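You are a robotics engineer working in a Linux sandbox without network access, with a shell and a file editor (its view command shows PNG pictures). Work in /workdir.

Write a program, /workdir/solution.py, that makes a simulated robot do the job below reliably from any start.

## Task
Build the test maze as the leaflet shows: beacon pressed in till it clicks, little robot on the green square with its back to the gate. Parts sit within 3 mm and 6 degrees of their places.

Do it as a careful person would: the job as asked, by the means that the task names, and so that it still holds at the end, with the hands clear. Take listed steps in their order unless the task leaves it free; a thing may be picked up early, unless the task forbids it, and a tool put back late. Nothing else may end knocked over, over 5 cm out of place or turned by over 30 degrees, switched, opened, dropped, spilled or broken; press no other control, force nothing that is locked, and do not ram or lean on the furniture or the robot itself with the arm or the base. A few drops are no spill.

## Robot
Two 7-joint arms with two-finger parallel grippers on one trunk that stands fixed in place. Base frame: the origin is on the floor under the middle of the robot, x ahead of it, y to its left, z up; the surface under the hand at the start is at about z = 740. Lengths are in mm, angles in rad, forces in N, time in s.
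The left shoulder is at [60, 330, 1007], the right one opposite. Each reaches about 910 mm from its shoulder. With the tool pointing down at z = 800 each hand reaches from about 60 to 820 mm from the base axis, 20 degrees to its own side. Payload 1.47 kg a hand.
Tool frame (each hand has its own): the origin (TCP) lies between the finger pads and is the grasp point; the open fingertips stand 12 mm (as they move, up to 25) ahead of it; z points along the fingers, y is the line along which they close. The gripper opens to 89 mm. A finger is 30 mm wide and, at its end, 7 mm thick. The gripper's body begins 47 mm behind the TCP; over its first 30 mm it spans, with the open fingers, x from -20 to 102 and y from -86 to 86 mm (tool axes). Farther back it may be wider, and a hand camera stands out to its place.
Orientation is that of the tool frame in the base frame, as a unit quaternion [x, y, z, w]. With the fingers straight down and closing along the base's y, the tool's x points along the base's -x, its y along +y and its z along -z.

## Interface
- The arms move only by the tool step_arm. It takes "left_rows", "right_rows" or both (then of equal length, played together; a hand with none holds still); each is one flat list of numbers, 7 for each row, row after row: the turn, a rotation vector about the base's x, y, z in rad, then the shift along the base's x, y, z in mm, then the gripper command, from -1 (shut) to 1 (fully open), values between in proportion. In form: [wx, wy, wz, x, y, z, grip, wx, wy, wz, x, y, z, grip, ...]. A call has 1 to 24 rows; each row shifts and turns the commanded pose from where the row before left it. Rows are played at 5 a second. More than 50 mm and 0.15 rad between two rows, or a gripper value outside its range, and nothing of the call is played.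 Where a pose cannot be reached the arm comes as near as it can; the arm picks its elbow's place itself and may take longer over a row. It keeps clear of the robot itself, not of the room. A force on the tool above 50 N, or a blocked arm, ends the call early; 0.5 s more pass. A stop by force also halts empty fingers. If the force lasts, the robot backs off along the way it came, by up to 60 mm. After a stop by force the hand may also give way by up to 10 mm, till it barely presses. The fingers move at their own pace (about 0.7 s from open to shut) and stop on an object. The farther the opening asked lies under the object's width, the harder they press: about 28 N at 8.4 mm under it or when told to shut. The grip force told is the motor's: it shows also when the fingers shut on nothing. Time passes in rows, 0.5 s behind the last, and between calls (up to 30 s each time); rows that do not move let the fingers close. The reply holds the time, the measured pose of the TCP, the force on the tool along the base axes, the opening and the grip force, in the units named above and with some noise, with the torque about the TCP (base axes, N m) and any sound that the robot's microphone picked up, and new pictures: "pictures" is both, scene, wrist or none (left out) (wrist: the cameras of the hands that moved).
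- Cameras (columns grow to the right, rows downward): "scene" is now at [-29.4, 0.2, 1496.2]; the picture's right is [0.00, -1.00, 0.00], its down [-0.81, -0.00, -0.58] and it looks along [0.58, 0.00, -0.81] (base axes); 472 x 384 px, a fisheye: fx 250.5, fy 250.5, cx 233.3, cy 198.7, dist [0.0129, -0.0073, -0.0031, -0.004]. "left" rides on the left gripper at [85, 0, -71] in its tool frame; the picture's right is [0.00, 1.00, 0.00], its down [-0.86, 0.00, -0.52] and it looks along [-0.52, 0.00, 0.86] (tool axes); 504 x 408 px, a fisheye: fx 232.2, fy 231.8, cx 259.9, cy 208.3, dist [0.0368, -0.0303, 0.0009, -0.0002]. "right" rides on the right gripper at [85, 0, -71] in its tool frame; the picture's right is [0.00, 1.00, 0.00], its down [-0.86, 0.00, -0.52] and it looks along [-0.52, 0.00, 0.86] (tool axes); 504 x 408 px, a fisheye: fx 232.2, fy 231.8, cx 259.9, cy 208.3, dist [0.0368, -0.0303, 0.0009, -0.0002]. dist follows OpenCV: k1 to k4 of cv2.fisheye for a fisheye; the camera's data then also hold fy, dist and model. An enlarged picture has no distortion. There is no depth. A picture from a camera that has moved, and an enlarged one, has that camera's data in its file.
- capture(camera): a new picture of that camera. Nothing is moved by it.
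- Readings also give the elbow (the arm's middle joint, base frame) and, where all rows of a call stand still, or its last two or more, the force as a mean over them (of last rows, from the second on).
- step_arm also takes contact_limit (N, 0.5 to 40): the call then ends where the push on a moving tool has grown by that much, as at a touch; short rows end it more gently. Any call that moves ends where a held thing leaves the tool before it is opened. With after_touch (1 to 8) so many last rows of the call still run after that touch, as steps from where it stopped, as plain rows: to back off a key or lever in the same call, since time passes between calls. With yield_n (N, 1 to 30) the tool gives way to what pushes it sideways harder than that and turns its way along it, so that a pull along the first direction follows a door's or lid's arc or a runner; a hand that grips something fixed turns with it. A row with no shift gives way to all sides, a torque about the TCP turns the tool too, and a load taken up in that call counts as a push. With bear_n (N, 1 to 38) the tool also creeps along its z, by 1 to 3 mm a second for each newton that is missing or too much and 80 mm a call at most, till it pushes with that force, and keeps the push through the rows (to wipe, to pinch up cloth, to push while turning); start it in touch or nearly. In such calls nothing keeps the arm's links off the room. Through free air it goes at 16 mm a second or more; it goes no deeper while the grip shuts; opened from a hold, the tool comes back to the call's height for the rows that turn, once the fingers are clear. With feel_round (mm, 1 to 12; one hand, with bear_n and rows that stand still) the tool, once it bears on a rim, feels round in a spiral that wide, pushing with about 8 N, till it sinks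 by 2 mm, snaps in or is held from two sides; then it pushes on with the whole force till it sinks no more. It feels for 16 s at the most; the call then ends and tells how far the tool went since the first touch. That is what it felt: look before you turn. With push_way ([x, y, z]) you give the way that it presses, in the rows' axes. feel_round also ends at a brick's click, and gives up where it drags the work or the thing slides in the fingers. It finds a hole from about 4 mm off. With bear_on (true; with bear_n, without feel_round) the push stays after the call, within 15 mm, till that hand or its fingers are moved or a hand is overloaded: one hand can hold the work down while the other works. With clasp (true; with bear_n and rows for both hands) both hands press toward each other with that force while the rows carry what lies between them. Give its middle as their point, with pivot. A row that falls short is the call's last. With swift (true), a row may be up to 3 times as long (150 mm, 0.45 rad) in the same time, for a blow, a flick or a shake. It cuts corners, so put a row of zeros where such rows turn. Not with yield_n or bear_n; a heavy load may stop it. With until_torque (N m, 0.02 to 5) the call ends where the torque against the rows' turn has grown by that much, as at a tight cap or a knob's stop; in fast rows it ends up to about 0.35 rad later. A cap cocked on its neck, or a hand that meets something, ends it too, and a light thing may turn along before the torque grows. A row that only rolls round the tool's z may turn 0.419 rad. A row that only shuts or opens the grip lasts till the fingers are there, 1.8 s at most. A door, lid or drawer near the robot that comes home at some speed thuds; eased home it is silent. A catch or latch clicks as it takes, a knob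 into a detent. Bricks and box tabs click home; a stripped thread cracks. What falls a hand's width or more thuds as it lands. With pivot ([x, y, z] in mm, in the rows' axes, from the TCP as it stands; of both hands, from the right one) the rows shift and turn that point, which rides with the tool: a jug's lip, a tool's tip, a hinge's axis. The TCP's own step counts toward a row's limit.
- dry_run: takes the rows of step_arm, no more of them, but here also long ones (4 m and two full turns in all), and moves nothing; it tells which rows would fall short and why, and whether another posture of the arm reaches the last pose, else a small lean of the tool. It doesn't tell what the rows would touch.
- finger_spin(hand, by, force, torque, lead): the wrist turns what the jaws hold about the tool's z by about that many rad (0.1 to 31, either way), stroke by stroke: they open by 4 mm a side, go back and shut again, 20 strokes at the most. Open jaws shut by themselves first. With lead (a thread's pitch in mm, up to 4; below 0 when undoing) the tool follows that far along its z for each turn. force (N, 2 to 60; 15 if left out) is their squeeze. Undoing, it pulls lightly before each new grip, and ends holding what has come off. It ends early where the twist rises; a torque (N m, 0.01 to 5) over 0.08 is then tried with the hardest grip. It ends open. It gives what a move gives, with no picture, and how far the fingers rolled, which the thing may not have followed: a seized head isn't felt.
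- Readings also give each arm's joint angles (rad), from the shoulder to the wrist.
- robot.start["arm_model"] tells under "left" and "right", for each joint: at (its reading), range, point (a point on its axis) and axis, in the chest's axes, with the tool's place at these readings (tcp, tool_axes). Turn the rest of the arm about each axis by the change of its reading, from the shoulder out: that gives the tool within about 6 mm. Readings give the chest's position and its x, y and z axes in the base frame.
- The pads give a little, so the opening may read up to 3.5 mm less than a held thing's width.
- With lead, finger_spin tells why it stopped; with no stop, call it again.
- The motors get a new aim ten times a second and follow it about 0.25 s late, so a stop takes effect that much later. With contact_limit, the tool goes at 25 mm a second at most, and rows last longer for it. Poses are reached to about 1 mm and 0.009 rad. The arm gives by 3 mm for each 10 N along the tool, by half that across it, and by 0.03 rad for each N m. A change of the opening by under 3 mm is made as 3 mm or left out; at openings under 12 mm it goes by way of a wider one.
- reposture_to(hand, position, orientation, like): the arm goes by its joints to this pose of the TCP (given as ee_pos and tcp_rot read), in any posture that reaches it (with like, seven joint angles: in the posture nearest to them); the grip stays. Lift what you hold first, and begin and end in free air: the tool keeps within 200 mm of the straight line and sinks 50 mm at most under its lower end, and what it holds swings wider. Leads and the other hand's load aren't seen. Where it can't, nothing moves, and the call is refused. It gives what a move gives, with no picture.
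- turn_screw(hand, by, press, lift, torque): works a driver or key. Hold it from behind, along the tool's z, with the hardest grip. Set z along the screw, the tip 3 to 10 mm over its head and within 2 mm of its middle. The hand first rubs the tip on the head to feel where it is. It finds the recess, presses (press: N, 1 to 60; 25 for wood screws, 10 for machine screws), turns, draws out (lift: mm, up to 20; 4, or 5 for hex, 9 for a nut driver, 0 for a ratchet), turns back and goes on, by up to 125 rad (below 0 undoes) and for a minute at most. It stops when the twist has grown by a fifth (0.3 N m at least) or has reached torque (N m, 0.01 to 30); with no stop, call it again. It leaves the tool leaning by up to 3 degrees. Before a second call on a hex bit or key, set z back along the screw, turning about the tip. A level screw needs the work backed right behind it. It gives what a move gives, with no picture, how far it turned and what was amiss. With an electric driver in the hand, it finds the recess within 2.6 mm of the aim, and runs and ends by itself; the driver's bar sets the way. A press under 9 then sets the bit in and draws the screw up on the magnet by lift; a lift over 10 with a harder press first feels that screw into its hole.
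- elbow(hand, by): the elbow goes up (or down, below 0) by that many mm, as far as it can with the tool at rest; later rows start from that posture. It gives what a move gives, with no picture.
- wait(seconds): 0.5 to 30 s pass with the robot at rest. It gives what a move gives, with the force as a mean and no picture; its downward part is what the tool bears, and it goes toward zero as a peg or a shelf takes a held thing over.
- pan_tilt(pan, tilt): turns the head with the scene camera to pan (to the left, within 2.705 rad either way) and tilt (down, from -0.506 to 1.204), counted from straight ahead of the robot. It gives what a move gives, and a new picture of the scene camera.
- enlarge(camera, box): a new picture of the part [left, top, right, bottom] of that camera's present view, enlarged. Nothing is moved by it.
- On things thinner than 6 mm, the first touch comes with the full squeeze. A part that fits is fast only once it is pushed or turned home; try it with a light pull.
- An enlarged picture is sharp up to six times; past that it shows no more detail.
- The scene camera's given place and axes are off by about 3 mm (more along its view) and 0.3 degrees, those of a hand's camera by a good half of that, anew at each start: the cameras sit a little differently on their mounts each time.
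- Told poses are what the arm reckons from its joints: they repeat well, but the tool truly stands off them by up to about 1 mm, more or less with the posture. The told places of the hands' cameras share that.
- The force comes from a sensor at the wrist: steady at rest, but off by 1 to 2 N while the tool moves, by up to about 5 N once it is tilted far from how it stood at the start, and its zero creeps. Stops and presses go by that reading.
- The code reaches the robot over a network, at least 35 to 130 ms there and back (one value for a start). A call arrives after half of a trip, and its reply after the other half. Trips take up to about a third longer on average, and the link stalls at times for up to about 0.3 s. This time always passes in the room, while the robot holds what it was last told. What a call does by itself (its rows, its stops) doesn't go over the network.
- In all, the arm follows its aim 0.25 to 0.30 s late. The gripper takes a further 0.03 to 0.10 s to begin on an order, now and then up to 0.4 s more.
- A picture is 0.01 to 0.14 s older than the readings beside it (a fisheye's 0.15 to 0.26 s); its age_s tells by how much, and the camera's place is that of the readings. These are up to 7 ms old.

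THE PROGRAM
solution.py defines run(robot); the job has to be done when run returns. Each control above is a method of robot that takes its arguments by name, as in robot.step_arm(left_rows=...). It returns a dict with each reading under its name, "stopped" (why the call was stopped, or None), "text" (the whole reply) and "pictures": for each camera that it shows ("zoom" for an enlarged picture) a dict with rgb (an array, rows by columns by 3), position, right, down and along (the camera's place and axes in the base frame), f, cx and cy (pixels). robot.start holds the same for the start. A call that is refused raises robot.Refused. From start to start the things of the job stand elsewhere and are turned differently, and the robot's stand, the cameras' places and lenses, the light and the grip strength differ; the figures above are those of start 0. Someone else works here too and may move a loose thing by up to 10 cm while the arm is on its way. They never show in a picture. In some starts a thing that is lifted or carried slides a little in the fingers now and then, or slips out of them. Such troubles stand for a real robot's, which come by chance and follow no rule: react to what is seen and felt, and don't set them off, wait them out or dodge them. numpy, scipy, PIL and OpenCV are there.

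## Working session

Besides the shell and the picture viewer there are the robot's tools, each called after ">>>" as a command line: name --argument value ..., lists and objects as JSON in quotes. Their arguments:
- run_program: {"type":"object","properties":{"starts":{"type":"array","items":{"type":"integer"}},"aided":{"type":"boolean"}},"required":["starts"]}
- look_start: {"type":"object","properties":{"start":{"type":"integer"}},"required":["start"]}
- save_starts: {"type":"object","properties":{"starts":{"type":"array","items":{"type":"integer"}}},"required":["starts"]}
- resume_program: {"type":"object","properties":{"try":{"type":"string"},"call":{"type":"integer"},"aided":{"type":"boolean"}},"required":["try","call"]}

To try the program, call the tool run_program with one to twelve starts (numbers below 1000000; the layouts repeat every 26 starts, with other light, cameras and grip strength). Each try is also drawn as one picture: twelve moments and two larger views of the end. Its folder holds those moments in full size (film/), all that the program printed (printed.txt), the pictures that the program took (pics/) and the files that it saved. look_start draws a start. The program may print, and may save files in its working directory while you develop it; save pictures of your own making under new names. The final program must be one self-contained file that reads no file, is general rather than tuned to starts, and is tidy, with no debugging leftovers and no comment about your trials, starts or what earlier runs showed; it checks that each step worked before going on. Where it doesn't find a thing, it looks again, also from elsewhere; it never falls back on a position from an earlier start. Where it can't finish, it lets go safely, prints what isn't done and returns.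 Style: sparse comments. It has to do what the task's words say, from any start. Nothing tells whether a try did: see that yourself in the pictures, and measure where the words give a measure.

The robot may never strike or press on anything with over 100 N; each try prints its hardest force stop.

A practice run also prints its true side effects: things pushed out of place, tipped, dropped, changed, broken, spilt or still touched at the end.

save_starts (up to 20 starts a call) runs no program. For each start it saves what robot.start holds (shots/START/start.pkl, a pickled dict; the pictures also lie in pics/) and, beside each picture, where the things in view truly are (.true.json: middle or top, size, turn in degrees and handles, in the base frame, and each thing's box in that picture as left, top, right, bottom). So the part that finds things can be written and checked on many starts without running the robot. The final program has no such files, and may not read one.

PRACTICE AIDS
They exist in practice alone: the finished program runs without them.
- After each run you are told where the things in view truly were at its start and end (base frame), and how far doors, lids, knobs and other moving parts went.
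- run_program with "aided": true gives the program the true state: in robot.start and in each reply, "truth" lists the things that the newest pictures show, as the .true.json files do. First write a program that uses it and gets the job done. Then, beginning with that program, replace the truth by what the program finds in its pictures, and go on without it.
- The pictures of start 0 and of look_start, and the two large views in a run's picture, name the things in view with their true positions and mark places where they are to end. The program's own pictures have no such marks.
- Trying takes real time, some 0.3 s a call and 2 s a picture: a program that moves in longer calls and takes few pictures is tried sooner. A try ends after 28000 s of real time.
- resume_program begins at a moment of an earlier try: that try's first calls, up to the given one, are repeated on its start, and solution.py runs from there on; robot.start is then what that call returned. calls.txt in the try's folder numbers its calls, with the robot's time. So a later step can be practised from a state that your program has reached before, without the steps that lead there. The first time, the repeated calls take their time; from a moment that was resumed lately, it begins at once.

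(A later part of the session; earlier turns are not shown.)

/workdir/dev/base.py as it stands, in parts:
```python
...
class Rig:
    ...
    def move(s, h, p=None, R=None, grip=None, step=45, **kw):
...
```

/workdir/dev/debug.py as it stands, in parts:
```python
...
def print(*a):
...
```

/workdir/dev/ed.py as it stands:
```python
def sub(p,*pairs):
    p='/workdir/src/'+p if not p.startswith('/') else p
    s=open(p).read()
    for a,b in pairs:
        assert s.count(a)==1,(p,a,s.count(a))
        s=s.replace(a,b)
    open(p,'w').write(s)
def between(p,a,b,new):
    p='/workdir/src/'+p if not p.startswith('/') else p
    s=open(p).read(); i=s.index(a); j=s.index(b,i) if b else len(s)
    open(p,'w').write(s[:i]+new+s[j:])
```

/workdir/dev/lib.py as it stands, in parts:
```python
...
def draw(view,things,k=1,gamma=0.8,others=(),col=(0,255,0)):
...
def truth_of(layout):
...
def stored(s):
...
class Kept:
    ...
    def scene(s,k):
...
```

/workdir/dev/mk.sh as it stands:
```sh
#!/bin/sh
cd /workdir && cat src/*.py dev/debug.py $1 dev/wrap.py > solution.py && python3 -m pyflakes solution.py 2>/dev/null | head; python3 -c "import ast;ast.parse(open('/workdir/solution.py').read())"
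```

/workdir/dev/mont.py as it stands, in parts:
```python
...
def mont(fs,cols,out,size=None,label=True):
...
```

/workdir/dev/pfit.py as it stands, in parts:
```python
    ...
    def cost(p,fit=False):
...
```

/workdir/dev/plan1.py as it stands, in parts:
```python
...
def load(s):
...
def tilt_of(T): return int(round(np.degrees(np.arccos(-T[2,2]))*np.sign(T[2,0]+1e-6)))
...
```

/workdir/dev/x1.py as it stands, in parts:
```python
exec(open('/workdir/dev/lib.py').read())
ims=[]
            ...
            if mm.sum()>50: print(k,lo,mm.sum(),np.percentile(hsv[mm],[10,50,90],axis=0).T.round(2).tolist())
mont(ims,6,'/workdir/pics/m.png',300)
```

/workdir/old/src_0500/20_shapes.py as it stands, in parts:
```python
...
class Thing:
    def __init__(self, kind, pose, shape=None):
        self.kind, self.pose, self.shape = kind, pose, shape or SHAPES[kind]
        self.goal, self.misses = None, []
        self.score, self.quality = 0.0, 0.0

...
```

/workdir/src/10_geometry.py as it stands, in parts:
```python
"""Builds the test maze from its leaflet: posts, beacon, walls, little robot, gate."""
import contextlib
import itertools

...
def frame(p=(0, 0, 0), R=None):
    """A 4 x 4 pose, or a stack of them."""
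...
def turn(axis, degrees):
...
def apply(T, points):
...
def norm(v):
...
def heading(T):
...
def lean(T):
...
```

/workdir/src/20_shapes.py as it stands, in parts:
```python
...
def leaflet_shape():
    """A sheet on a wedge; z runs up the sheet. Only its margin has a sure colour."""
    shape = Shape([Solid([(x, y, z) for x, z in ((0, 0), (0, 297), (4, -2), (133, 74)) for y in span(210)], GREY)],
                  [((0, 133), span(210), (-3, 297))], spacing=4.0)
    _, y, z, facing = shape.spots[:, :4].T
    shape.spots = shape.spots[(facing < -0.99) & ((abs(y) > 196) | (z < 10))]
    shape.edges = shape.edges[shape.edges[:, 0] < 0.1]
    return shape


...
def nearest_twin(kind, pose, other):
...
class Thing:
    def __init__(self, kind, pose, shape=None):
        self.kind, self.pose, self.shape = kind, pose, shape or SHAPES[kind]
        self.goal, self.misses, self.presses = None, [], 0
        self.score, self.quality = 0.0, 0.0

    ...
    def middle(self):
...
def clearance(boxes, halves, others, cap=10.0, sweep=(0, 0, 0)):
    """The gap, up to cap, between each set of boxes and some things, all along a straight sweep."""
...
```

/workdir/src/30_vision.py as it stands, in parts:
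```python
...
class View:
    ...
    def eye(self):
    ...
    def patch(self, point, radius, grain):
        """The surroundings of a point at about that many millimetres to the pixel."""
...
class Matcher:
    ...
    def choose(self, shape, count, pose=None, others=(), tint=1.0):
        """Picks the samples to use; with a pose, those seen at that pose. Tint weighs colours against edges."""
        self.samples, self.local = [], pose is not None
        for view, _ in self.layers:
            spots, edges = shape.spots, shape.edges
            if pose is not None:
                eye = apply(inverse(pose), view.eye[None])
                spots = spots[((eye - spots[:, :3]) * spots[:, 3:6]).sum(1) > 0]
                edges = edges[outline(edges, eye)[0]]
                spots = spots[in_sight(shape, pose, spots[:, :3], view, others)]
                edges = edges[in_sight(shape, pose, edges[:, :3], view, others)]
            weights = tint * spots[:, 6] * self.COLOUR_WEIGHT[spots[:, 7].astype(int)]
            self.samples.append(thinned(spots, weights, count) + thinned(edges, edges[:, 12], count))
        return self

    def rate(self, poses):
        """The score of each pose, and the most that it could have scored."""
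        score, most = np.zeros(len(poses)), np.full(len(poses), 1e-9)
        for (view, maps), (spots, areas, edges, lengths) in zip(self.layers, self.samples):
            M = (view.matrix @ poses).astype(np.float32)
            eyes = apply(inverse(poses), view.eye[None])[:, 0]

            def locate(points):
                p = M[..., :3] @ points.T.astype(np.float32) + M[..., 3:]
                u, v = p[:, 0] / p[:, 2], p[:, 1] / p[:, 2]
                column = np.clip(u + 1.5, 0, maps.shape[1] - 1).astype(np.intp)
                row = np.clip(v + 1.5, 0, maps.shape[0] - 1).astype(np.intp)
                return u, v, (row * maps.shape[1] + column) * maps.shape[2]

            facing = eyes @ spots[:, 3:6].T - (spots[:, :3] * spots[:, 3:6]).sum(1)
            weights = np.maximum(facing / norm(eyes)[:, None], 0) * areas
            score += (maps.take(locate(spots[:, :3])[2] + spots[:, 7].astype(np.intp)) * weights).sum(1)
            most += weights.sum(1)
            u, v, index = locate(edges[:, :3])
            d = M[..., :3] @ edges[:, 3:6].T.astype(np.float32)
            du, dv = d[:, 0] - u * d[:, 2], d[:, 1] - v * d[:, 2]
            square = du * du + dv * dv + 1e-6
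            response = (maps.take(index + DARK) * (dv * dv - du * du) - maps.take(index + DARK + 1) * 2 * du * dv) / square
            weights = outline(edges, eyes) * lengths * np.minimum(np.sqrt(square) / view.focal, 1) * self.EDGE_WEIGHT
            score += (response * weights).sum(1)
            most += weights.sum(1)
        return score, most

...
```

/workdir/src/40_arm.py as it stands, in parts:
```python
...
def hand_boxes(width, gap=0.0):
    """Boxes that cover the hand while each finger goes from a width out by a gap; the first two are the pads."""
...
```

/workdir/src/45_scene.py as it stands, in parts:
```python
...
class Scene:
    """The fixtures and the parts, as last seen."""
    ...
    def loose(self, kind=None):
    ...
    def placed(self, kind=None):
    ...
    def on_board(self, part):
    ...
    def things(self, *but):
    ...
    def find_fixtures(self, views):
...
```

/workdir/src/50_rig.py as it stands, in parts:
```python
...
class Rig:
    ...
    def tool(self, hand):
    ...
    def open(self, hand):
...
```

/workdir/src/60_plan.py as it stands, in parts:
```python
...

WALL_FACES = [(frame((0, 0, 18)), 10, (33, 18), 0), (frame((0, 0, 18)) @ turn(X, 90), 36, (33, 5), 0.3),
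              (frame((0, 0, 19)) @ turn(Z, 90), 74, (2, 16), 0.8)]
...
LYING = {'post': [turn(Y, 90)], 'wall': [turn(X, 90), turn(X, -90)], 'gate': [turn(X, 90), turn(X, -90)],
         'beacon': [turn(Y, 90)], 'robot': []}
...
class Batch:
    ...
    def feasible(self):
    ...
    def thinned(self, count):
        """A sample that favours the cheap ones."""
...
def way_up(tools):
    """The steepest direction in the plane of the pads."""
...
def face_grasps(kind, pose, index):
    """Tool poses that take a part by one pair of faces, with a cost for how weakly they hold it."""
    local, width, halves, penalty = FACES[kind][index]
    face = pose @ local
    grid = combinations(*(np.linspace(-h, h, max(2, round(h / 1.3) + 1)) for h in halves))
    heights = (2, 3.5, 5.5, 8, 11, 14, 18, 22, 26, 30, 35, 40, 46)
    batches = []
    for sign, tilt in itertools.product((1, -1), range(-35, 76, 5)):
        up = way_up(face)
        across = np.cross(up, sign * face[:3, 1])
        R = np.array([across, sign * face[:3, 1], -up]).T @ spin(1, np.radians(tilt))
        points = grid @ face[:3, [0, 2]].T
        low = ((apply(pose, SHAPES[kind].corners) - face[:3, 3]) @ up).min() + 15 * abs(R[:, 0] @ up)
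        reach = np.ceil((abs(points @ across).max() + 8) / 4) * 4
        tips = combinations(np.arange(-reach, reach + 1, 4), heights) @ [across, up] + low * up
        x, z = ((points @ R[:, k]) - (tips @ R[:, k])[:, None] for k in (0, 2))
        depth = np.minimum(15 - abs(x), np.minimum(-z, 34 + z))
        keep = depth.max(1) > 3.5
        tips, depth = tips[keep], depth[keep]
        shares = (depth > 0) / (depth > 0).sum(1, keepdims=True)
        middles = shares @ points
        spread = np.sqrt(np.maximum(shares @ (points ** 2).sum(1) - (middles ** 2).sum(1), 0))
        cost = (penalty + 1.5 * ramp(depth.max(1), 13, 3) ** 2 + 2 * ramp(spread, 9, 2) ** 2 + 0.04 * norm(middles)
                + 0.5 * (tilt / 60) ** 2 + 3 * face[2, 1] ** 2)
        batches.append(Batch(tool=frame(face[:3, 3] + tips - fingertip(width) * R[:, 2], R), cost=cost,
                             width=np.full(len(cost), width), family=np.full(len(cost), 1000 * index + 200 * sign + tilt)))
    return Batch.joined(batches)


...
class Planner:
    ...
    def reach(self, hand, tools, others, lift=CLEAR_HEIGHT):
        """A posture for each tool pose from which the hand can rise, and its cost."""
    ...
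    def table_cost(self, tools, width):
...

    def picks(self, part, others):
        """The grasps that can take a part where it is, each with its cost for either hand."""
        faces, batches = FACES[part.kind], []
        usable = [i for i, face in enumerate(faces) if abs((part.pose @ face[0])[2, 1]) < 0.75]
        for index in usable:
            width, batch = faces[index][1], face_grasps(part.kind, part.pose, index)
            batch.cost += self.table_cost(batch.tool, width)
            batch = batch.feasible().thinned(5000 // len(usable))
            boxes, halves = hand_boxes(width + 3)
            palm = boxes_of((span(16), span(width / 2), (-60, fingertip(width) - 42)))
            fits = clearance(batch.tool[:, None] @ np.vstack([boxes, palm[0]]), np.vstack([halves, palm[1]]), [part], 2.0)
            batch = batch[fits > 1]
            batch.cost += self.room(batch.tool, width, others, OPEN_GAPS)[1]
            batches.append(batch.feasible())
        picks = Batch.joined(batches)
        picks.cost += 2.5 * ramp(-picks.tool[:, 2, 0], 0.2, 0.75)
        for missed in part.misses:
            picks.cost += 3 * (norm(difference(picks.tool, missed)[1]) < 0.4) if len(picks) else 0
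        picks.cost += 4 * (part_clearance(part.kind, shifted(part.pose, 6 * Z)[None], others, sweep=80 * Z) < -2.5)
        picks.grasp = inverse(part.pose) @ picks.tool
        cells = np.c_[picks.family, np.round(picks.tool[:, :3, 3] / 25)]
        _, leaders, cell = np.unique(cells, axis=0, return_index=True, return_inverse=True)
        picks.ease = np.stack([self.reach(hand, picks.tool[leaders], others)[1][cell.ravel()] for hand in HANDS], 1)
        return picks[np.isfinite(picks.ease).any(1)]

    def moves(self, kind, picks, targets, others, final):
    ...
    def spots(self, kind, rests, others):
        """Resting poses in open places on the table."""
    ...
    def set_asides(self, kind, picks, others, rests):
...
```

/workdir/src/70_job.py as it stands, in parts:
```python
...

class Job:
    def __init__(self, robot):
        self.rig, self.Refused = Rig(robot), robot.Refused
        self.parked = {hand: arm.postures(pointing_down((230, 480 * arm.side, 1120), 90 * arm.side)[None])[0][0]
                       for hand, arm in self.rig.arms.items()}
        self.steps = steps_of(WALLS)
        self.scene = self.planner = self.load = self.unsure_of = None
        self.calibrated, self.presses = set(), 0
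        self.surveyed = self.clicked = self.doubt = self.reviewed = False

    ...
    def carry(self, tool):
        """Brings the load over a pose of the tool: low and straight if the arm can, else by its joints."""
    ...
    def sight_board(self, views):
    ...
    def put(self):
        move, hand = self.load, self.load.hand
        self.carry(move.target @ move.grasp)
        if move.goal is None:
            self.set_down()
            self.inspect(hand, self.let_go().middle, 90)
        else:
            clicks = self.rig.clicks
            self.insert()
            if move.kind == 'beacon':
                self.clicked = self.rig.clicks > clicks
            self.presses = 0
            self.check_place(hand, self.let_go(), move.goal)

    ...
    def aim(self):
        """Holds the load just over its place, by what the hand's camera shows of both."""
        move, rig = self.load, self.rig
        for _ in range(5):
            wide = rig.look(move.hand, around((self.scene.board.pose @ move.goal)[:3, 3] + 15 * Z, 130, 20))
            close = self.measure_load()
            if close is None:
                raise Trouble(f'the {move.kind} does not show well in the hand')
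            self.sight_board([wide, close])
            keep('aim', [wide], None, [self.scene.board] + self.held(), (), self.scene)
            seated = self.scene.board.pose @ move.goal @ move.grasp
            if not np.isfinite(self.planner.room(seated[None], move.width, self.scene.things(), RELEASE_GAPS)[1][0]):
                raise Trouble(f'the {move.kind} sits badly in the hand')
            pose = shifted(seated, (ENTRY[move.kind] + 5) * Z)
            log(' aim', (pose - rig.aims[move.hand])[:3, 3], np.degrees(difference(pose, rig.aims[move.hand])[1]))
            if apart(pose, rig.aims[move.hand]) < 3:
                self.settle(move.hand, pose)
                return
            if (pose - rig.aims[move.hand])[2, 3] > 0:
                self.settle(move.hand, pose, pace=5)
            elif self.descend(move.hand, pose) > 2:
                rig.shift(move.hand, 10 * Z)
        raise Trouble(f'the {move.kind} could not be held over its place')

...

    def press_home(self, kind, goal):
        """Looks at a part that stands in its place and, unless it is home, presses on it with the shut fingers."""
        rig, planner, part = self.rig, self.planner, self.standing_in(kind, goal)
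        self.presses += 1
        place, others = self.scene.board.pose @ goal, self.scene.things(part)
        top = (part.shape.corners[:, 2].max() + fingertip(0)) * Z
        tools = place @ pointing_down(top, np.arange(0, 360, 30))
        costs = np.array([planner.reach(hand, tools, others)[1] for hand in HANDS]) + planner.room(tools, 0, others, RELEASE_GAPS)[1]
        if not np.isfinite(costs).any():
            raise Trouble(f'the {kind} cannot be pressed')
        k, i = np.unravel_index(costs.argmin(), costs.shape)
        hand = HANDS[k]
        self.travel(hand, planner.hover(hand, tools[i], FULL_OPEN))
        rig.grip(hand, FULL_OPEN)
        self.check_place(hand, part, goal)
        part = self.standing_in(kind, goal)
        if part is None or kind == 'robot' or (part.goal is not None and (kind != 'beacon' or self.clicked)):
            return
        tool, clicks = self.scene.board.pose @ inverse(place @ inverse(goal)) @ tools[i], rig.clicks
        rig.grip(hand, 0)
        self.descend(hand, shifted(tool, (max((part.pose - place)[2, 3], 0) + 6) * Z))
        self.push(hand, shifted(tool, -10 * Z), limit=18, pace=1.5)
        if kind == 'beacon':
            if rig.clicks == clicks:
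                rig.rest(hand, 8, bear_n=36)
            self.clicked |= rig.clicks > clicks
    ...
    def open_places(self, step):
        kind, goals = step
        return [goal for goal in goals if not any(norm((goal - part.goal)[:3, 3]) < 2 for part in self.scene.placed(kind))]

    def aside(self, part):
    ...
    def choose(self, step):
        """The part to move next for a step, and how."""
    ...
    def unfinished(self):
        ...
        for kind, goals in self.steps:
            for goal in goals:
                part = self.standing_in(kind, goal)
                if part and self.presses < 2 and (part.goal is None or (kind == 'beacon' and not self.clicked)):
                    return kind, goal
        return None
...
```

```bash
cd /workdir && cat > /tmp/e3.py <<'E'
exec(open('/workdir/dev/ed.py').read())
sub('70_job.py',
("self.calibrated, self.presses = set(), 0","self.calibrated, self.presses = set(), collections.Counter()"),
("            self.presses = 0\n","            self.presses[spot_of(move.goal)] = 0\n"),
("        self.sight_board([wide, close])\n        self.reviewed = False\n","        self.sight_board([wide, close])\n"),
("        move, hand = self.load, self.load.hand\n        self.carry(","        move, hand, self.reviewed = self.load, self.load.hand, False\n        self.carry("),
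("        self.presses += 1\n","        self.presses[spot_of(goal)] += 1\n"),
("""        if part is None or kind == 'robot' or (part.goal is not None and (kind != 'beacon' or self.clicked)):
            return
""","""        if part and self.is_home(part):
            self.presses[spot_of(goal)] = 0
        if part is None or self.is_home(part) or kind == 'robot':
            return
"""),
("    def press_home(self","""    def is_home(self, part):
        return part.goal is not None and (part.kind != 'beacon' or self.clicked)

    def press_home(self"""),
("if part and self.presses < 2 and (part.goal is None or (kind == 'beacon' and not self.clicked)):","if part and not self.is_home(part) and self.presses[spot_of(goal)] < 2:"),
("""        return [goal for goal in goals if not any(norm((goal - part.goal)[:3, 3]) < 2 for part in self.scene.placed(kind))]
""","""        return [goal for goal in goals if spot_of(goal) not in [spot_of(part.goal) for part in self.scene.placed(kind)]]
"""),
("class Job:","""def spot_of(goal):
    return round(goal[0, 3]), round(goal[1, 3])


class Job:"""),
)
sub('10_geometry.py',("import contextlib\n","import collections\nimport contextlib\n"))
sub('20_shapes.py',("self.goal, self.misses, self.presses = None, [], 0","self.goal, self.misses = None, []"))
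E
python3 /tmp/e3.py; sh dev/mk.sh
cat > dev/plan2.py <<'E'
exec(open('/workdir/dev/plan1.py').read().split("if __name__")[0])
class R: 
    start=start; Refused=Exception
def simulate(sc,verbose=True):
    job=Job(R); job.scene=sc; job.planner=Planner(arms,sc,parked); n=0
    while any(map(job.open_places,job.steps)) and n<40:
        step=next(filter(job.open_places,job.steps)); t=time.time(); n+=1
        try: p,mv=job.choose(step)
        except Trouble as e:
            print('  TROUBLE',e,[(str(p),round(lean(p.pose))) for p in sc.loose(step[0])],'t %.1f'%(time.time()-t))
            ps=sc.loose(step[0]); p=ps[0] if ps else Thing(step[0],np.eye(4))
            if not ps: sc.parts.append(p)
            p.goal=job.open_places(step)[0]; p.pose=sc.board.pose@p.goal; continue
        pose=p.pose; d=[]
        for m in mv:
            d.append('%s w%d %d>%d c%.1f'%(m.hand[0],m.width,tilt_of(pose@m.grasp),tilt_of(m.target@m.grasp),m.cost)); pose=m.target
        if len(mv)>1 or mv[0].cost>4 or time.time()-t>5 or mv[0].goal is None: print('  %-26s lean %3d t %4.1f'%(p,lean(p.pose),time.time()-t),' | '.join(d),flush=True)
        p.pose=mv[0].target; p.goal=mv[0].goal
    print('  moves',n)
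if __name__=='__main__':
    for s in map(int,sys.argv[1:]):
        print('layout',s); simulate(load(s))
E
python3 dev/plan2.py 0 1 2 3 4 5 6 > /tmp/p1.txt & python3 dev/plan2.py 7 8 9 10 11 12 > /tmp/p2.txt; wait; cat /tmp/p1.txt /tmp/p2.txt | cut -c1-150
```

```text
layout 0
  beacon at [434, 416, 752]  lean  90 t  0.3 l w24 66>-25 c6.1
  wall at [872, -180, 758]   lean   0 t  1.4 r w74 35>35 c2.0 | r w10 -5>-5 c0.6
  wall at [785, -276, 758]   lean   0 t  1.2 r w74 15>15 c1.2 | r w10 10>10 c0.5
  gate at [463, -304, 758]   lean   0 t  0.4 r w10 -5>-5 c5.1
  moves 17
layout 1
  beacon at [557, 203, 751]  lean  90 t  1.3 l w72 0>-6 c7.0 | l w24 50>-40 c2.9
  TROUBLE no way was found to bring a wall [('wall at [892, -264, 759]', 0)] t 0.5
  gate at [533, -372, 745]   lean  90 t  3.1 r w74 65>-25 c5.5 | r w10 15>15 c5.2
  gate at [400, -425, 758]   lean   0 t  0.5 r w10 15>15 c5.2
  moves 17
layout 2
  beacon at [760, 350, 753]  lean  90 t  1.1 l w24 3>0 c0.7 | l w24 50>-40 c3.9
  beacon at [500, 450, 752]  lean  89 t  0.2 l w24 -20>70 c6.3
  wall at [867, -225, 758]   lean   0 t  1.2 r w74 45>45 c2.3 | r w10 -5>-5 c0.3
  wall at [438, -296, 745]   lean  90 t  2.4 r w74 -25>65 c7.2 | l w10 15>15 c0.4
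  gate at [710, -222, 758]   lean   0 t  0.4 r w10 0>0 c4.9
  moves 18
layout 3
  beacon at [499, 109, 752]  lean  90 t  1.2 r w24 5>5 c6.6 | r w24 -20>70 c8.9
  beacon at [625, -450, 752] lean  89 t  1.1 r w24 -25>65 c7.7
  wall at [892, -223, 758]   lean   0 t  1.0 r w74 40>40 c2.4 | r w10 -10>-10 c0.5
  gate at [412, -53, 758]    lean   0 t  0.4 l w10 10>10 c5.0
  moves 17
layout 4
  post at [580, 174, 748]    lean  89 t  1.8 l w16 5>5 c1.9 | l w16 55>-35 c2.6
  TROUBLE no way was found to bring a post [] t 0.0
  beacon at [777, 50, 752]   lean  90 t  1.0 l w72 20>17 c8.7 | l w24 55>-35 c2.9
  gate at [365, -342, 759]   lean   0 t  0.4 r w10 -15>-15 c5.9
  moves 17
layout 5
  beacon at [418, 148, 752]  lean  90 t  1.4 l w24 6>0 c0.9 | l w24 60>-30 c5.5
  beacon at [350, -225, 752] lean  89 t  0.2 l w24 50>-40 c4.3
  wall at [792, -309, 745]   lean  90 t  3.5 r w36 15>15 c2.6 | l w74 65>-25 c5.6 | r w10 20>20 c0.7
  wall at [350, 150, 745]    lean  89 t  2.7 l w74 65>-25 c5.6 | r w10 20>20 c0.7
  gate at [609, -366, 763]   lean   8 t  0.5 r w10 -10>-2 c4.9
  moves 18
layout 6
  beacon at [395, 303, 752]  lean  90 t  0.4 l w24 40>-50 c6.1
  wall at [851, -231, 759]   lean   0 t  1.4 r w74 30>30 c1.7 | r w10 5>5 c0.6
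  gate at [404, -160, 758]   lean   0 t  0.4 l w10 0>0 c4.9
  moves 16
layout 7
  wall at [834, -159, 758]   lean   0 t  1.6 r w74 35>35 c2.2 | r w10 -10>-10 c0.7
  wall at [897, -238, 758]   lean   0 t  1.3 r w74 50>50 c2.7 | r w10 -5>-5 c0.6
  wall at [469, -317, 745]   lean  90 t  2.6 r w74 65>-25 c5.5 | r w10 -10>-10 c0.6
  gate at [615, -175, 765]   lean   2 t  0.5 r w10 0>2 c4.9
  moves 18
layout 8
  wall at [350, -146, 758]   lean   0 t  1.1 l w10 5>5 c0.3
  TROUBLE no way was found to bring a post [('post at [402, -21, 763]', 0)] t 0.3
  beacon at [657, 0, 780]    lean   0 t  0.3 l w24 10>10 c6.7
  wall at [779, -168, 758]   lean   0 t  1.5 r w74 15>15 c3.9 | r w10 0>0 c0.3
  wall at [533, -370, 745]   lean  90 t  2.6 r w74 65>-25 c5.5 | r w10 -5>-5 c0.3
  gate at [373, -352, 758]   lean   0 t  0.4 r w10 -15>-15 c5.7
  moves 18
layout 9
  beacon at [576, 151, 752]  lean  89 t  1.0 l w72 -5>-13 c7.8 | l w24 60>-30 c2.7
  TROUBLE no way was found to bring a wall [('wall at [884, -303, 758]', 0)] t 0.4
  gate at [439, -351, 758]   lean   0 t  0.5 r w10 15>15 c5.1
  moves 16
layout 10
  beacon at [779, 161, 752]  lean  89 t  0.9 l w72 20>26 c6.3 | l w24 65>-25 c3.0
  gate at [398, -79, 759]    lean   0 t  0.4 l w10 -10>-10 c5.3
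  moves 16
layout 11
  wall at [874, -439, 759]   lean   0 t  1.1 r w74 40>40 c2.1 | r w10 15>15 c0.6
  gate at [505, -319, 745]   lean  90 t  4.7 r w36 40>40 c5.9 | l w74 65>-25 c5.5 | l w10 -5>-5 c4.9
  gate at [375, 150, 745]    lean  89 t  3.1 l w74 65>-25 c5.5 | l w10 -5>-5 c4.9
  gate at [500, 375, 758]    lean   0 t  0.5 l w10 -5>-5 c4.9
  moves 18
layout 12
  beacon at [642, 276, 752]  lean  89 t  1.1 l w24 5>0 c5.6 | l w24 60>-30 c2.8
  wall at [592, -183, 745]   lean  89 t  3.5 r w74 0>0 c2.6 | r w74 -25>65 c6.3 | r w10 -10>-10 c0.5
  wall at [575, -425, 745]   lean  89 t  2.5 r w74 -25>65 c6.3 | l w10 15>15 c0.5
  TROUBLE no way was found to bring a robot [('robot at [323, 176, 755]', 118)] t 0.2
  gate at [337, -28, 758]    lean   0 t  0.4 r w10 10>10 c5.2
  moves 18
```

```bash
cd /workdir && cat > /tmp/a.py <<'E'
exec(open('/workdir/dev/plan1.py').read().split("if __name__")[0])
for s,kind,p in ((1,'wall',(892,-264)),(9,'wall',(884,-303))):
    sc=load(s); pl=Planner(arms,sc,parked)
    part=min(sc.parts,key=lambda q:norm(q.middle[:2]-p)); others=sc.fixtures
    b=face_grasps(kind,part.pose,2); b.cost+=pl.table_cost(b.tool,74); b=b.feasible()
    c=pl.reach('right',b.tool,others)[1]; b=b[np.isfinite(c)]
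    print(s,len(b),np.unique(b.family,return_counts=True))
    boxes,halves=hand_boxes(74,3)
    for o in others: print(o,np.percentile(clearance(b.tool[:,None]@boxes,halves,[o],30.,110*way_up(b.tool)),[0,50,100]))
    o=[t for t in others if t.kind=='leaflet'][0]; print(o.pose)
    print([round(float(clearance(b.tool[:,None]@boxes[i:i+1],halves[i:i+1],[o],30.,110*way_up(b.tool)).max())) for i in range(len(boxes))])
    print([round(float(clearance(b.tool[:,None]@boxes[i:i+1],halves[i:i+1],[o],30.).max())) for i in range(len(boxes))])
sc=load(8); pl=Planner(arms,sc,parked); part=sc.loose('beacon')[0]; print(part,part.pose,sc.on_board(part))
pk=pl.picks(part,sc.things(part)); print(len(pk),np.unique([tilt_of(t) for t in pk.tool]),pk.cost.min(),np.unique(pk.family%1000))
for i in range(3): print([(m.cost,m.hand) for m in pl.set_asides('beacon',pk,sc.things(part),LYING['beacon'])[:3]])
E
python3 /tmp/a.py
```

```text
1 313 (array([1830, 1835, 1840, 1845, 1850, 1855, 1860, 1865, 1870, 2165, 2170]), array([ 4, 33, 42, 39, 39, 38, 38, 33, 10, 33,  4]))
board at [615, 0, 766] [ 1.35 27.21 30.  ]
leaflet at [933, 33, 840] [-27.33 -19.78 -12.4 ]
wall holder at [614, -300, 744] [23.3 30.  30. ]
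post holder at [599, 300, 748] [30. 30. 30.]
[[  0.86  -0.05   0.5  801.36]
 [  0.04   1.     0.03  26.73]
 [ -0.5   -0.     0.86 745.36]
 [  0.     0.     0.     1.  ]]
[30, 30, 30, 30, 30, 30, 30, 30, 30, 30, 13, 23, 30, 30, 30, 30]
[30, 30, 30, 30, 30, 30, 30, 30, 30, 30, 13, 23, 30, 30, 30, 30]
9 398 (array([1830, 1835, 1840, 1845, 1850, 1855, 1860, 1865, 1870, 2165, 2170]), array([36, 48, 42, 39, 39, 38, 38, 27,  7, 48, 36]))
board at [615, -50, 766] [-4.06 19.82 30.  ]
leaflet at [928, -6, 839] [-22.77 -14.23  -6.94]
wall holder at [613, -350, 744] [25.56 30.   30.  ]
post holder at [599, 250, 748] [30. 30. 30.]
[[  0.87   0.01   0.5  796.76]
 [ -0.01   1.    -0.    -5.11]
 [ -0.5    0.     0.87 744.67]
 [  0.     0.     0.     1.  ]]
[30, 30, 30, 30, 30, 30, 30, 30, 30, 30, 17, 20, 30, 30, 30, 30]
[30, 30, 30, 30, 30, 30, 30, 30, 30, 30, 17, 20, 30, 30, 30, 30]
beacon at [657, 0, 780] [[ -0.1   -0.99  -0.   656.95]
 [  0.99  -0.1    0.    -0.22]
 [ -0.    -0.     1.   754.09]
 [  0.     0.     0.     1.  ]] True
24 [-30 -10  -5   5  10  15  20  35  40  45  50  55  65] 4.577345402869256 [195 205 215 240 245 250 255 265 770 790 810 820 835 840 845 850]
[]
[]
[]
```

```bash
cd /workdir && cat > /tmp/e4.py <<'E'
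exec(open('/workdir/dev/ed.py').read())
between('60_plan.py',"WALL_FACES =","LYING =",'''# Where the pads can take a part: a frame whose y is the closing line, the width, the half sizes, a cost,
# and how far the two pads' spots lie to either side of that line.
Face = collections.namedtuple('Face', 'frame width halves cost skew', defaults=(0, 0))
WALL_FACES = [Face(frame((0, 0, 18)), 10, (33, 18)), Face(frame((0, 0, 18)) @ turn(X, 90), 36, (33, 5), 0.3),
              Face(frame((0, 0, 19)) @ turn(Z, 90), 74, (2, 16), 0.8)]
WALL_FACES += [Face(frame((0, 0, 19)) @ turn(Z, 90 + a), 73, (0.5, 16), abs(a) / 8, 0.55 * abs(a)) for a in (-18, -10, 10, 18)]
FACES = {
    'post': [Face(frame((0, 0, 18)) @ turn(Z, a), 16, (8, 18)) for a in (0, 90)]
    + [Face(frame((0, 0, 13)) @ turn(X, 90), 46, (3.5, 3.5), 1.5)],
    'wall': WALL_FACES,
    'gate': WALL_FACES,
    'beacon': [Face(frame((0, 0, 23.5)) @ turn(Z, a), 24, (1, 23)) for a in range(0, 180, 30)]
    + [Face(frame((0, 0, 26.2)) @ turn(X, 90), 72, (2, 2), 3)],
    'robot': [Face(frame((-6.7, 0, 37)), 24, (14, 14)), Face(frame((-6.7, 0, 31)) @ turn(Z, 90), 30, (11, 20), 0.2)],
}
''')
sub('60_plan.py',
("local, width, halves, penalty = FACES[kind][index]","local, width, halves, penalty, skew = FACES[kind][index]"),
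("range(-35, 76, 5)","range(-50, 76, 5)"),
("        depth = np.minimum(15 - abs(x), np.minimum(-z, 34 + z))\n",
 "        aside = skew * abs(face[:3, 0] @ R)\n        depth = np.minimum(15 - abs(x) - aside[0], np.minimum(-z, 34 + z) - aside[2])\n"),
('''    def picks(self, part, others):
        """The grasps that can take a part where it is, each with its cost for either hand."""
        faces, batches = FACES[part.kind], []
        usable = [i for i, face in enumerate(faces) if abs((part.pose @ face[0])[2, 1]) < 0.75]
        for index in usable:
            width, batch = faces[index][1], face_grasps(part.kind, part.pose, index)
''','''    def picks(self, part, others, askew=False):
        """The grasps that can take a part where it is, each with its cost for either hand. Square ones if there are any."""
        faces, batches = FACES[part.kind], []
        usable = [i for i, face in enumerate(faces) if abs((part.pose @ face.frame)[2, 1]) < 0.75 and (askew or not face.skew)]
        for index in usable:
            width, batch = faces[index].width, face_grasps(part.kind, part.pose, index)
'''),
("thinned(5000 // len(usable))","thinned(8000 // len(usable))"),
("""            fits = clearance(batch.tool[:, None] @ np.vstack([boxes, palm[0]]), np.vstack([halves, palm[1]]), [part], 2.0)
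""","""            body = Thing(part.kind, nearest_twin(part.kind, part.pose, part.pose @ faces[index].frame))
            fits = clearance(batch.tool[:, None] @ np.vstack([boxes, palm[0]]), np.vstack([halves, palm[1]]), [body], 2.0)
"""),
("        return picks[np.isfinite(picks.ease).any(1)]\n","        picks = picks[np.isfinite(picks.ease).any(1)]\n        return picks if len(picks) or askew else self.picks(part, others, True)\n"),
)
E
python3 /tmp/e4.py; python3 dev/plan2.py 1 3 4 5 6 > /tmp/p1.txt & python3 dev/plan2.py 8 9 10 12 0 > /tmp/p2.txt; wait; cat /tmp/p1.txt /tmp/p2.txt | cut -c1-150 | grep -v "gate at.*lean   0"
```

```text
layout 1
  beacon at [557, 203, 751]  lean  90 t  1.4 l w72 0>-6 c7.0 | l w24 55>-35 c2.6
  TROUBLE no way was found to bring a wall [('wall at [892, -264, 759]', 0)] t 1.2
  gate at [533, -372, 745]   lean  90 t  3.2 r w74 65>-25 c5.5 | r w10 15>15 c5.3
  moves 17
layout 3
  beacon at [499, 109, 752]  lean  90 t  1.4 r w24 5>5 c6.3 | r w24 -20>70 c7.0
  beacon at [625, -450, 752] lean  89 t  1.4 r w24 -20>70 c7.0
  wall at [892, -223, 758]   lean   0 t  1.3 r w74 40>40 c2.4 | r w10 20>20 c0.9
  moves 17
layout 4
  post at [580, 174, 748]    lean  89 t  2.0 l w16 5>5 c1.9 | r w16 55>-35 c3.1
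  TROUBLE no way was found to bring a post [] t 0.0
  beacon at [777, 50, 752]   lean  90 t  0.9 l w72 20>17 c8.7 | l w24 50>-40 c3.3
  moves 17
layout 5
  beacon at [418, 148, 752]  lean  90 t  1.8 l w24 -11>-10 c0.9 | l w24 60>-30 c2.6
  wall at [792, -309, 745]   lean  90 t  4.0 r w36 15>15 c2.7 | l w74 65>-25 c5.7 | r w10 15>15 c0.6
  wall at [350, 150, 745]    lean  89 t  2.9 l w74 65>-25 c5.7 | r w10 15>15 c0.8
  gate at [609, -366, 763]   lean   8 t  0.6 r w10 -10>-2 c4.9
  moves 18
layout 6
  beacon at [395, 303, 752]  lean  90 t  0.3 l w24 40>-50 c4.2
  wall at [851, -231, 759]   lean   0 t  1.8 r w74 30>30 c1.7 | r w10 20>20 c0.8
  moves 16
layout 8
  beacon at [657, 0, 780]    lean   0 t  0.6 r w24 -30>60 c7.8
  wall at [779, -168, 758]   lean   0 t  1.6 r w74 15>15 c4.0 | r w10 0>0 c0.3
  wall at [533, -370, 745]   lean  90 t  2.5 r w74 65>-25 c5.5 | r w10 0>0 c0.3
  moves 18
layout 9
  beacon at [576, 151, 752]  lean  89 t  1.3 l w72 -5>-13 c7.8 | l w24 60>-30 c2.6
  wall at [884, -303, 758]   lean   0 t  2.2 r w73 35>35 c7.7 | r w10 5>5 c0.4
  moves 17
layout 10
  beacon at [779, 161, 752]  lean  89 t  1.1 l w72 20>26 c6.3 | l w24 60>-30 c2.8
  moves 16
layout 12
  beacon at [642, 276, 752]  lean  89 t  1.3 l w24 30>30 c5.5 | r w24 45>-45 c5.6
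  beacon at [350, -175, 752] lean  89 t  0.4 r w24 45>-45 c5.6
  wall at [592, -183, 745]   lean  89 t  4.3 r w74 0>0 c2.6 | r w74 -25>65 c6.6 | r w10 -10>-10 c0.4
  wall at [575, -425, 745]   lean  89 t  3.1 r w74 -25>65 c6.6 | r w10 5>5 c0.3
  TROUBLE no way was found to bring a robot [('robot at [323, 176, 755]', 118)] t 0.3
  moves 18
layout 0
  beacon at [434, 416, 752]  lean  90 t  0.3 l w24 66>-25 c6.0
  wall at [872, -180, 758]   lean   0 t  1.6 r w74 40>40 c2.0 | r w10 15>15 c0.4
  wall at [785, -276, 758]   lean   0 t  1.4 r w74 20>20 c1.2 | r w10 5>5 c0.4
  moves 17
```

```bash
cd /workdir && cat > /tmp/a.py <<'E'
exec(open('/workdir/dev/plan1.py').read().split("if __name__")[0])
for s,kind,p in ((1,'wall',(892,-264)),(9,'wall',(884,-303))):
    sc=load(s); pl=Planner(arms,sc,parked)
    part=min(sc.parts,key=lambda q:norm(q.middle[:2]-p)); others=sc.fixtures
    for idx in range(2,7):
        b=face_grasps(kind,part.pose,idx); n=len(b); b.cost+=pl.table_cost(b.tool,73); b=b.feasible()
        c=pl.reach('right',b.tool,others)[1]; b=b[np.isfinite(c)]
        if not len(b): print(idx,n,0); continue
        boxes,halves=hand_boxes(73,3)
        g=clearance(b.tool[:,None]@boxes,halves,others,30.,110*way_up(b.tool))
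        i=g.argmax(); print(s,idx,n,len(b),np.percentile(g,[0,50,100]),b.family[i],b.cost[i],b.tool[i,:3,2])
        o=[t for t in others if t.kind=='leaflet'][0]
        print('   ',[round(float(clearance(b.tool[i:i+1,None]@boxes[k:k+1],halves[k:k+1],[o],30.,110*way_up(b.tool[i:i+1]))[0])) for k in range(len(boxes))])
for s in range(13):
    o=[t for t in load(s).fixtures if t.kind=='leaflet']; print(s,[(t.pose[:3,3]-load(s).board.pose[:3,3],round(heading(t.pose),1)) for t in o],[ (t['centre'],t.get('size'),t['yaw']) for t in truth_of(s) if 'leaf' in t['name']])
E
python3 /tmp/a.py
```

```text
1 2 2554 379 [-26.84 -18.4  -11.92] 2165 3.910140695610851 [ 0.53 -0.22 -0.82]
    [30, 30, 30, 26, 30, 14, 30, 1, 30, -12, 13, 19, 30, 30, 30, 30]
1 3 794 24 [-34.67 -31.91 -29.32] 2855 6.449881770283869 [ 0.62 -0.54 -0.57]
    [28, 30, 23, 30, 7, 30, -9, 30, -29, 30, -15, -10, 24, 8, 30, 30]
1 4 1503 139 [-34.85 -25.67 -19.6 ] 4155 4.9724040365103095 [ 0.59 -0.38 -0.71]
    [30, 30, 30, 27, 30, 12, 30, -2, 30, -20, 0, 4, 30, 30, 8, 30]
1 5 1502 268 [-14.12  -9.08  -5.76] 5165 5.269149076852205 [ 0.56 -0.13 -0.82]
    [30, 30, 30, 28, 30, 18, 30, 5, 30, -6, 21, 27, 30, 30, 30, 30]
1 6 794 163 [-4.78 -2.46 -1.33] 6170 5.614580737710485 [ 0.5  -0.04 -0.87]
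    [30, 30, 30, 29, 30, 20, 30, 8, 30, -1, 27, 30, 30, 30, 30, 30]
9 2 2555 444 [-22.28 -13.42  -6.41] 2170 1.3999108918708827 [ 0.46 -0.19 -0.87]
    [30, 30, 30, 30, 30, 19, 30, 7, 30, -6, 16, 14, 30, 30, 30, 30]
9 3 794 83 [-28.82 -20.48 -15.63] 3160 4.652935521048971 [ 0.49 -0.41 -0.77]
    [30, 30, 30, 29, 30, 15, 30, 2, 30, -16, -1, -11, 12, 30, -7, 13]
9 4 1504 225 [-29.81 -18.24  -9.49] 4165 4.114183240225801 [ 0.49 -0.3  -0.82]
    [30, 30, 30, 30, 30, 18, 30, 6, 30, -9, 9, 4, 23, 30, 14, 30]
9 5 1504 310 [-8.6  -4.23 -1.42] 5170 4.263738277496803 [ 0.49 -0.1  -0.87]
    [30, 30, 30, 30, 30, 23, 30, 10, 30, -1, 26, 28, 30, 30, 30, 30]
9 6 794 166 [1.1  3.11 3.66] 6170 5.485803094478761 [ 0.5  -0.03 -0.87]
    [30, 30, 30, 30, 30, 26, 30, 13, 30, 4, 30, 30, 30, 30, 30, 30]
0 [(array([191.25, 119.58,  -9.34]), np.float64(-3.1))] []
1 [(array([186.36,  26.73,  -9.64]), np.float64(2.8))] []
2 [(array([192.41,  57.62,  -9.5 ]), np.float64(-0.5))] []
3 [(array([181.66,  30.36,  -7.28]), np.float64(-0.5))] []
4 [(array([196.03,  -0.14,  -9.37]), np.float64(0.1))] []
5 [(array([195.59,  16.27,  -9.63]), np.float64(1.8))] []
6 [(array([182.13,  44.86, -11.59]), np.float64(-0.0))] []
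7 [(array([197.54,  68.86,  -9.96]), np.float64(-0.1))] []
8 [(array([196.29,  -0.04,  -9.18]), np.float64(0.0))] []
9 [(array([181.76,  44.89, -10.33]), np.float64(-0.4))] []
10 [(array([198.69,   3.34,  -9.53]), np.float64(1.2))] []
11 [(array([190.3 , -22.07,  -9.39]), np.float64(3.5))] []
12 [(array([192.29,  46.22,  -9.9 ]), np.float64(-2.3))] []
```

>>> look_start --start 1

```text
clock: 0.0
left_ee_pos: [378.0, 102.2, 1100.6]
left_tcp_rot: [0.0, 1.0, 0.0, 0.001]
left_wrist_force: [0.0, 0.0, 0.0]
left_ft_torque: [0.0, 0.0, 0.0]
left_width: 88.9
left_grasp_force: 0.1
left_joint angles: [0.885, -0.298, -0.22, 1.955, -0.065, 1.477, -2.459]
left_elbow: [45.0, 366.1, 1302.2]
right_ee_pos: [417.5, -199.6, 1012.0]
right_tcp_rot: [0.0, 1.0, -0.001, 0.0]
right_wrist_force: [0.0, 0.0, 0.0]
right_ft_torque: [0.0, 0.0, 0.0]
right_width: 88.9
right_grasp_force: 0.1
right_joint angles: [1.4, -0.546, -0.862, 2.22, -0.421, 1.321, -2.416]
right_elbow: [78.0, -458.0, 1275.0]
chest position: [0.1, 0.0, 1006.9]
chest axes: [[1.0, -0.0002, 0.0], [0.0002, 1.0, 0.0], [0.0, 0.0, 1.0]]
head pan, tilt: [0.079, 0.866]
pictures: runs/023_start1/pics/000_scene.png, runs/023_start1/pics/000_right.png, runs/023_start1/pics/000_left.png
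```

```bash
cd /workdir && cat > /tmp/a.py <<'E'
exec(open('/workdir/dev/plan1.py').read().split("if __name__")[0])
ims=[]
for s,p in ((1,(850,-220,760)),(9,(850,-250,760))):
    ms,B=stored(s); sc=load(s)
    for v in (ms[0],ms[2]) if len(ms)==3 else (ms[0],ms[3]):
        q=v.patch(np.array(p,float),130,0.5)
        if q: ims.append(draw(q,sc.things(),k=2,gamma=.7))
mont(ims,2,'/workdir/pics/m.png',640)
print(len(ms))
E
python3 /tmp/a.py
```

```text
3
```

View /workdir/pics/m.png

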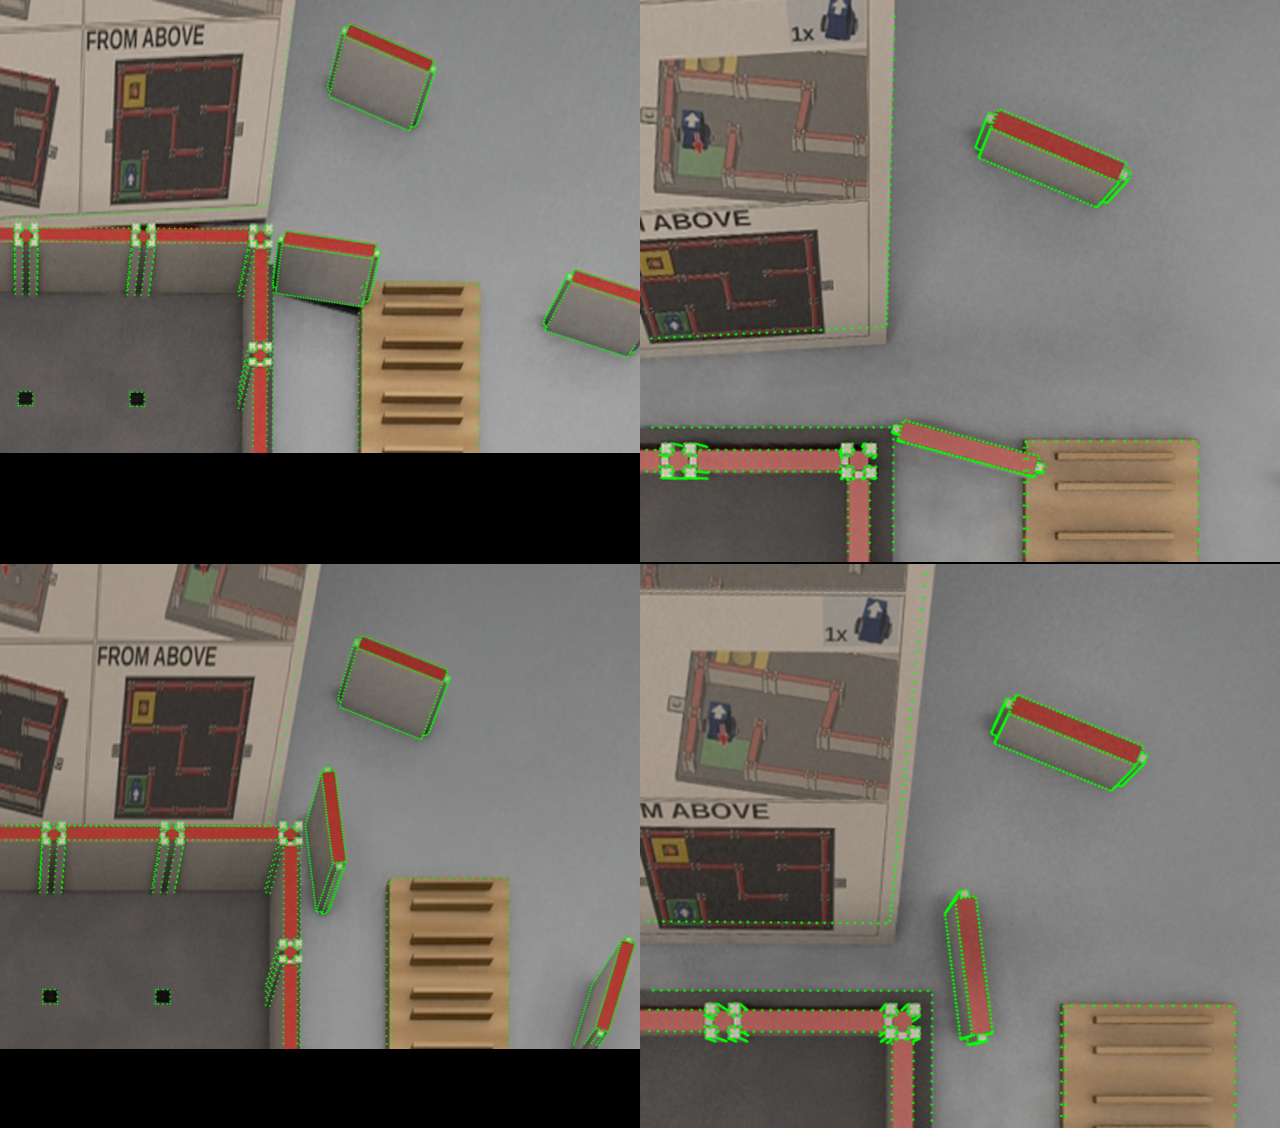

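```bash
cd /workdir && cat > /tmp/e5.py <<'E'
exec(open('/workdir/dev/ed.py').read())
sub('20_shapes.py',
('''Only its margin has a sure colour."""''','''Only its margin has a sure colour, which ends at its edge."""'''),
("""    shape.spots = shape.spots[(facing < -0.99) & ((abs(y) > 196) | (z < 10))]
""","""    sides, foot = shape.spots[(facing < -0.99) & (abs(y) > 202)], shape.spots[(facing < -0.99) & (z < 8)]
    beyond = np.vstack([sides, foot]) * (1, 1, 1, 1, 1, 1, -1, 1)
    beyond[:len(sides), 1] += 8 * np.sign(sides[:, 1])
    beyond[len(sides):, 2] -= 8
    shape.spots = np.vstack([sides, foot, beyond])
"""))
sub('30_vision.py',
("""            weights = tint * spots[:, 6] * self.COLOUR_WEIGHT[spots[:, 7].astype(int)]
            self.samples.append(thinned(spots, weights, count) + thinned(edges, edges[:, 12], count))
""","""            spots, areas = thinned(spots, abs(spots[:, 6]) * self.COLOUR_WEIGHT[spots[:, 7].astype(int)], count)
            self.samples.append((spots, tint * areas * np.sign(spots[:, 6])) + thinned(edges, edges[:, 12], count))
"""),
("""* weights).sum(1)
            most += weights.sum(1)
            u, v""","""* weights).sum(1)
            most += abs(weights).sum(1)
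            u, v"""))
E
python3 /tmp/e5.py; cat > /tmp/a.py <<'E'
exec(open('/workdir/dev/lib.py').read())
ims=[]
for s in range(13):
    ms,B=stored(s); sc=Scene(Thing('board',B)); sc.find_fixtures(ms)
    o=[t for t in sc.fixtures if t.kind=='leaflet']; print(s,len(sc.fixtures),[(t.pose[:3,3]-B[:3,3],round(heading(t.pose),1),round(float(lean(t.pose)),1)) for t in o])
    if o and s<8:
        for v,y in ((ms[1],200),(ms[2],-200)):
            q=v.patch(apply(o[0].pose,np.array([[0,y,10.]]))[0],50,0.5)
            if q: ims.append(draw(q,o,k=3,gamma=.7))
mont(ims,4,'/workdir/pics/m.png',320)
E
python3 /tmp/a.py
```

```text
0 4 [(array([191.25, 119.59,  -9.36]), np.float64(-3.1), 30.3)]
1 4 [(array([176.1 ,  26.49,  -9.39]), np.float64(3.2), 30.2)]
2 4 [(array([192.41,  57.63,  -9.5 ]), np.float64(-0.5), 30.1)]
3 4 [(array([179.76,  28.78,  -9.52]), np.float64(0.4), 30.2)]
4 4 [(array([196.03,  -0.13,  -9.37]), np.float64(0.1), 30.3)]
5 4 [(array([195.59,  16.27,  -9.63]), np.float64(1.8), 30.1)]
6 4 [(array([177.72,  45.11,  -9.71]), np.float64(-1.1), 30.2)]
7 4 [(array([197.54,  68.86,  -9.96]), np.float64(-0.1), 30.0)]
8 4 [(array([196.29,  -0.04,  -9.18]), np.float64(0.0), 30.3)]
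9 4 [(array([170.43,  42.59,  -9.83]), np.float64(-0.3), 30.1)]
10 4 [(array([198.69,   3.34,  -9.53]), np.float64(1.2), 30.1)]
11 4 [(array([190.3 , -22.08,  -9.39]), np.float64(3.5), 30.1)]
12 4 [(array([192.29,  46.22,  -9.9 ]), np.float64(-2.3), 30.1)]
```

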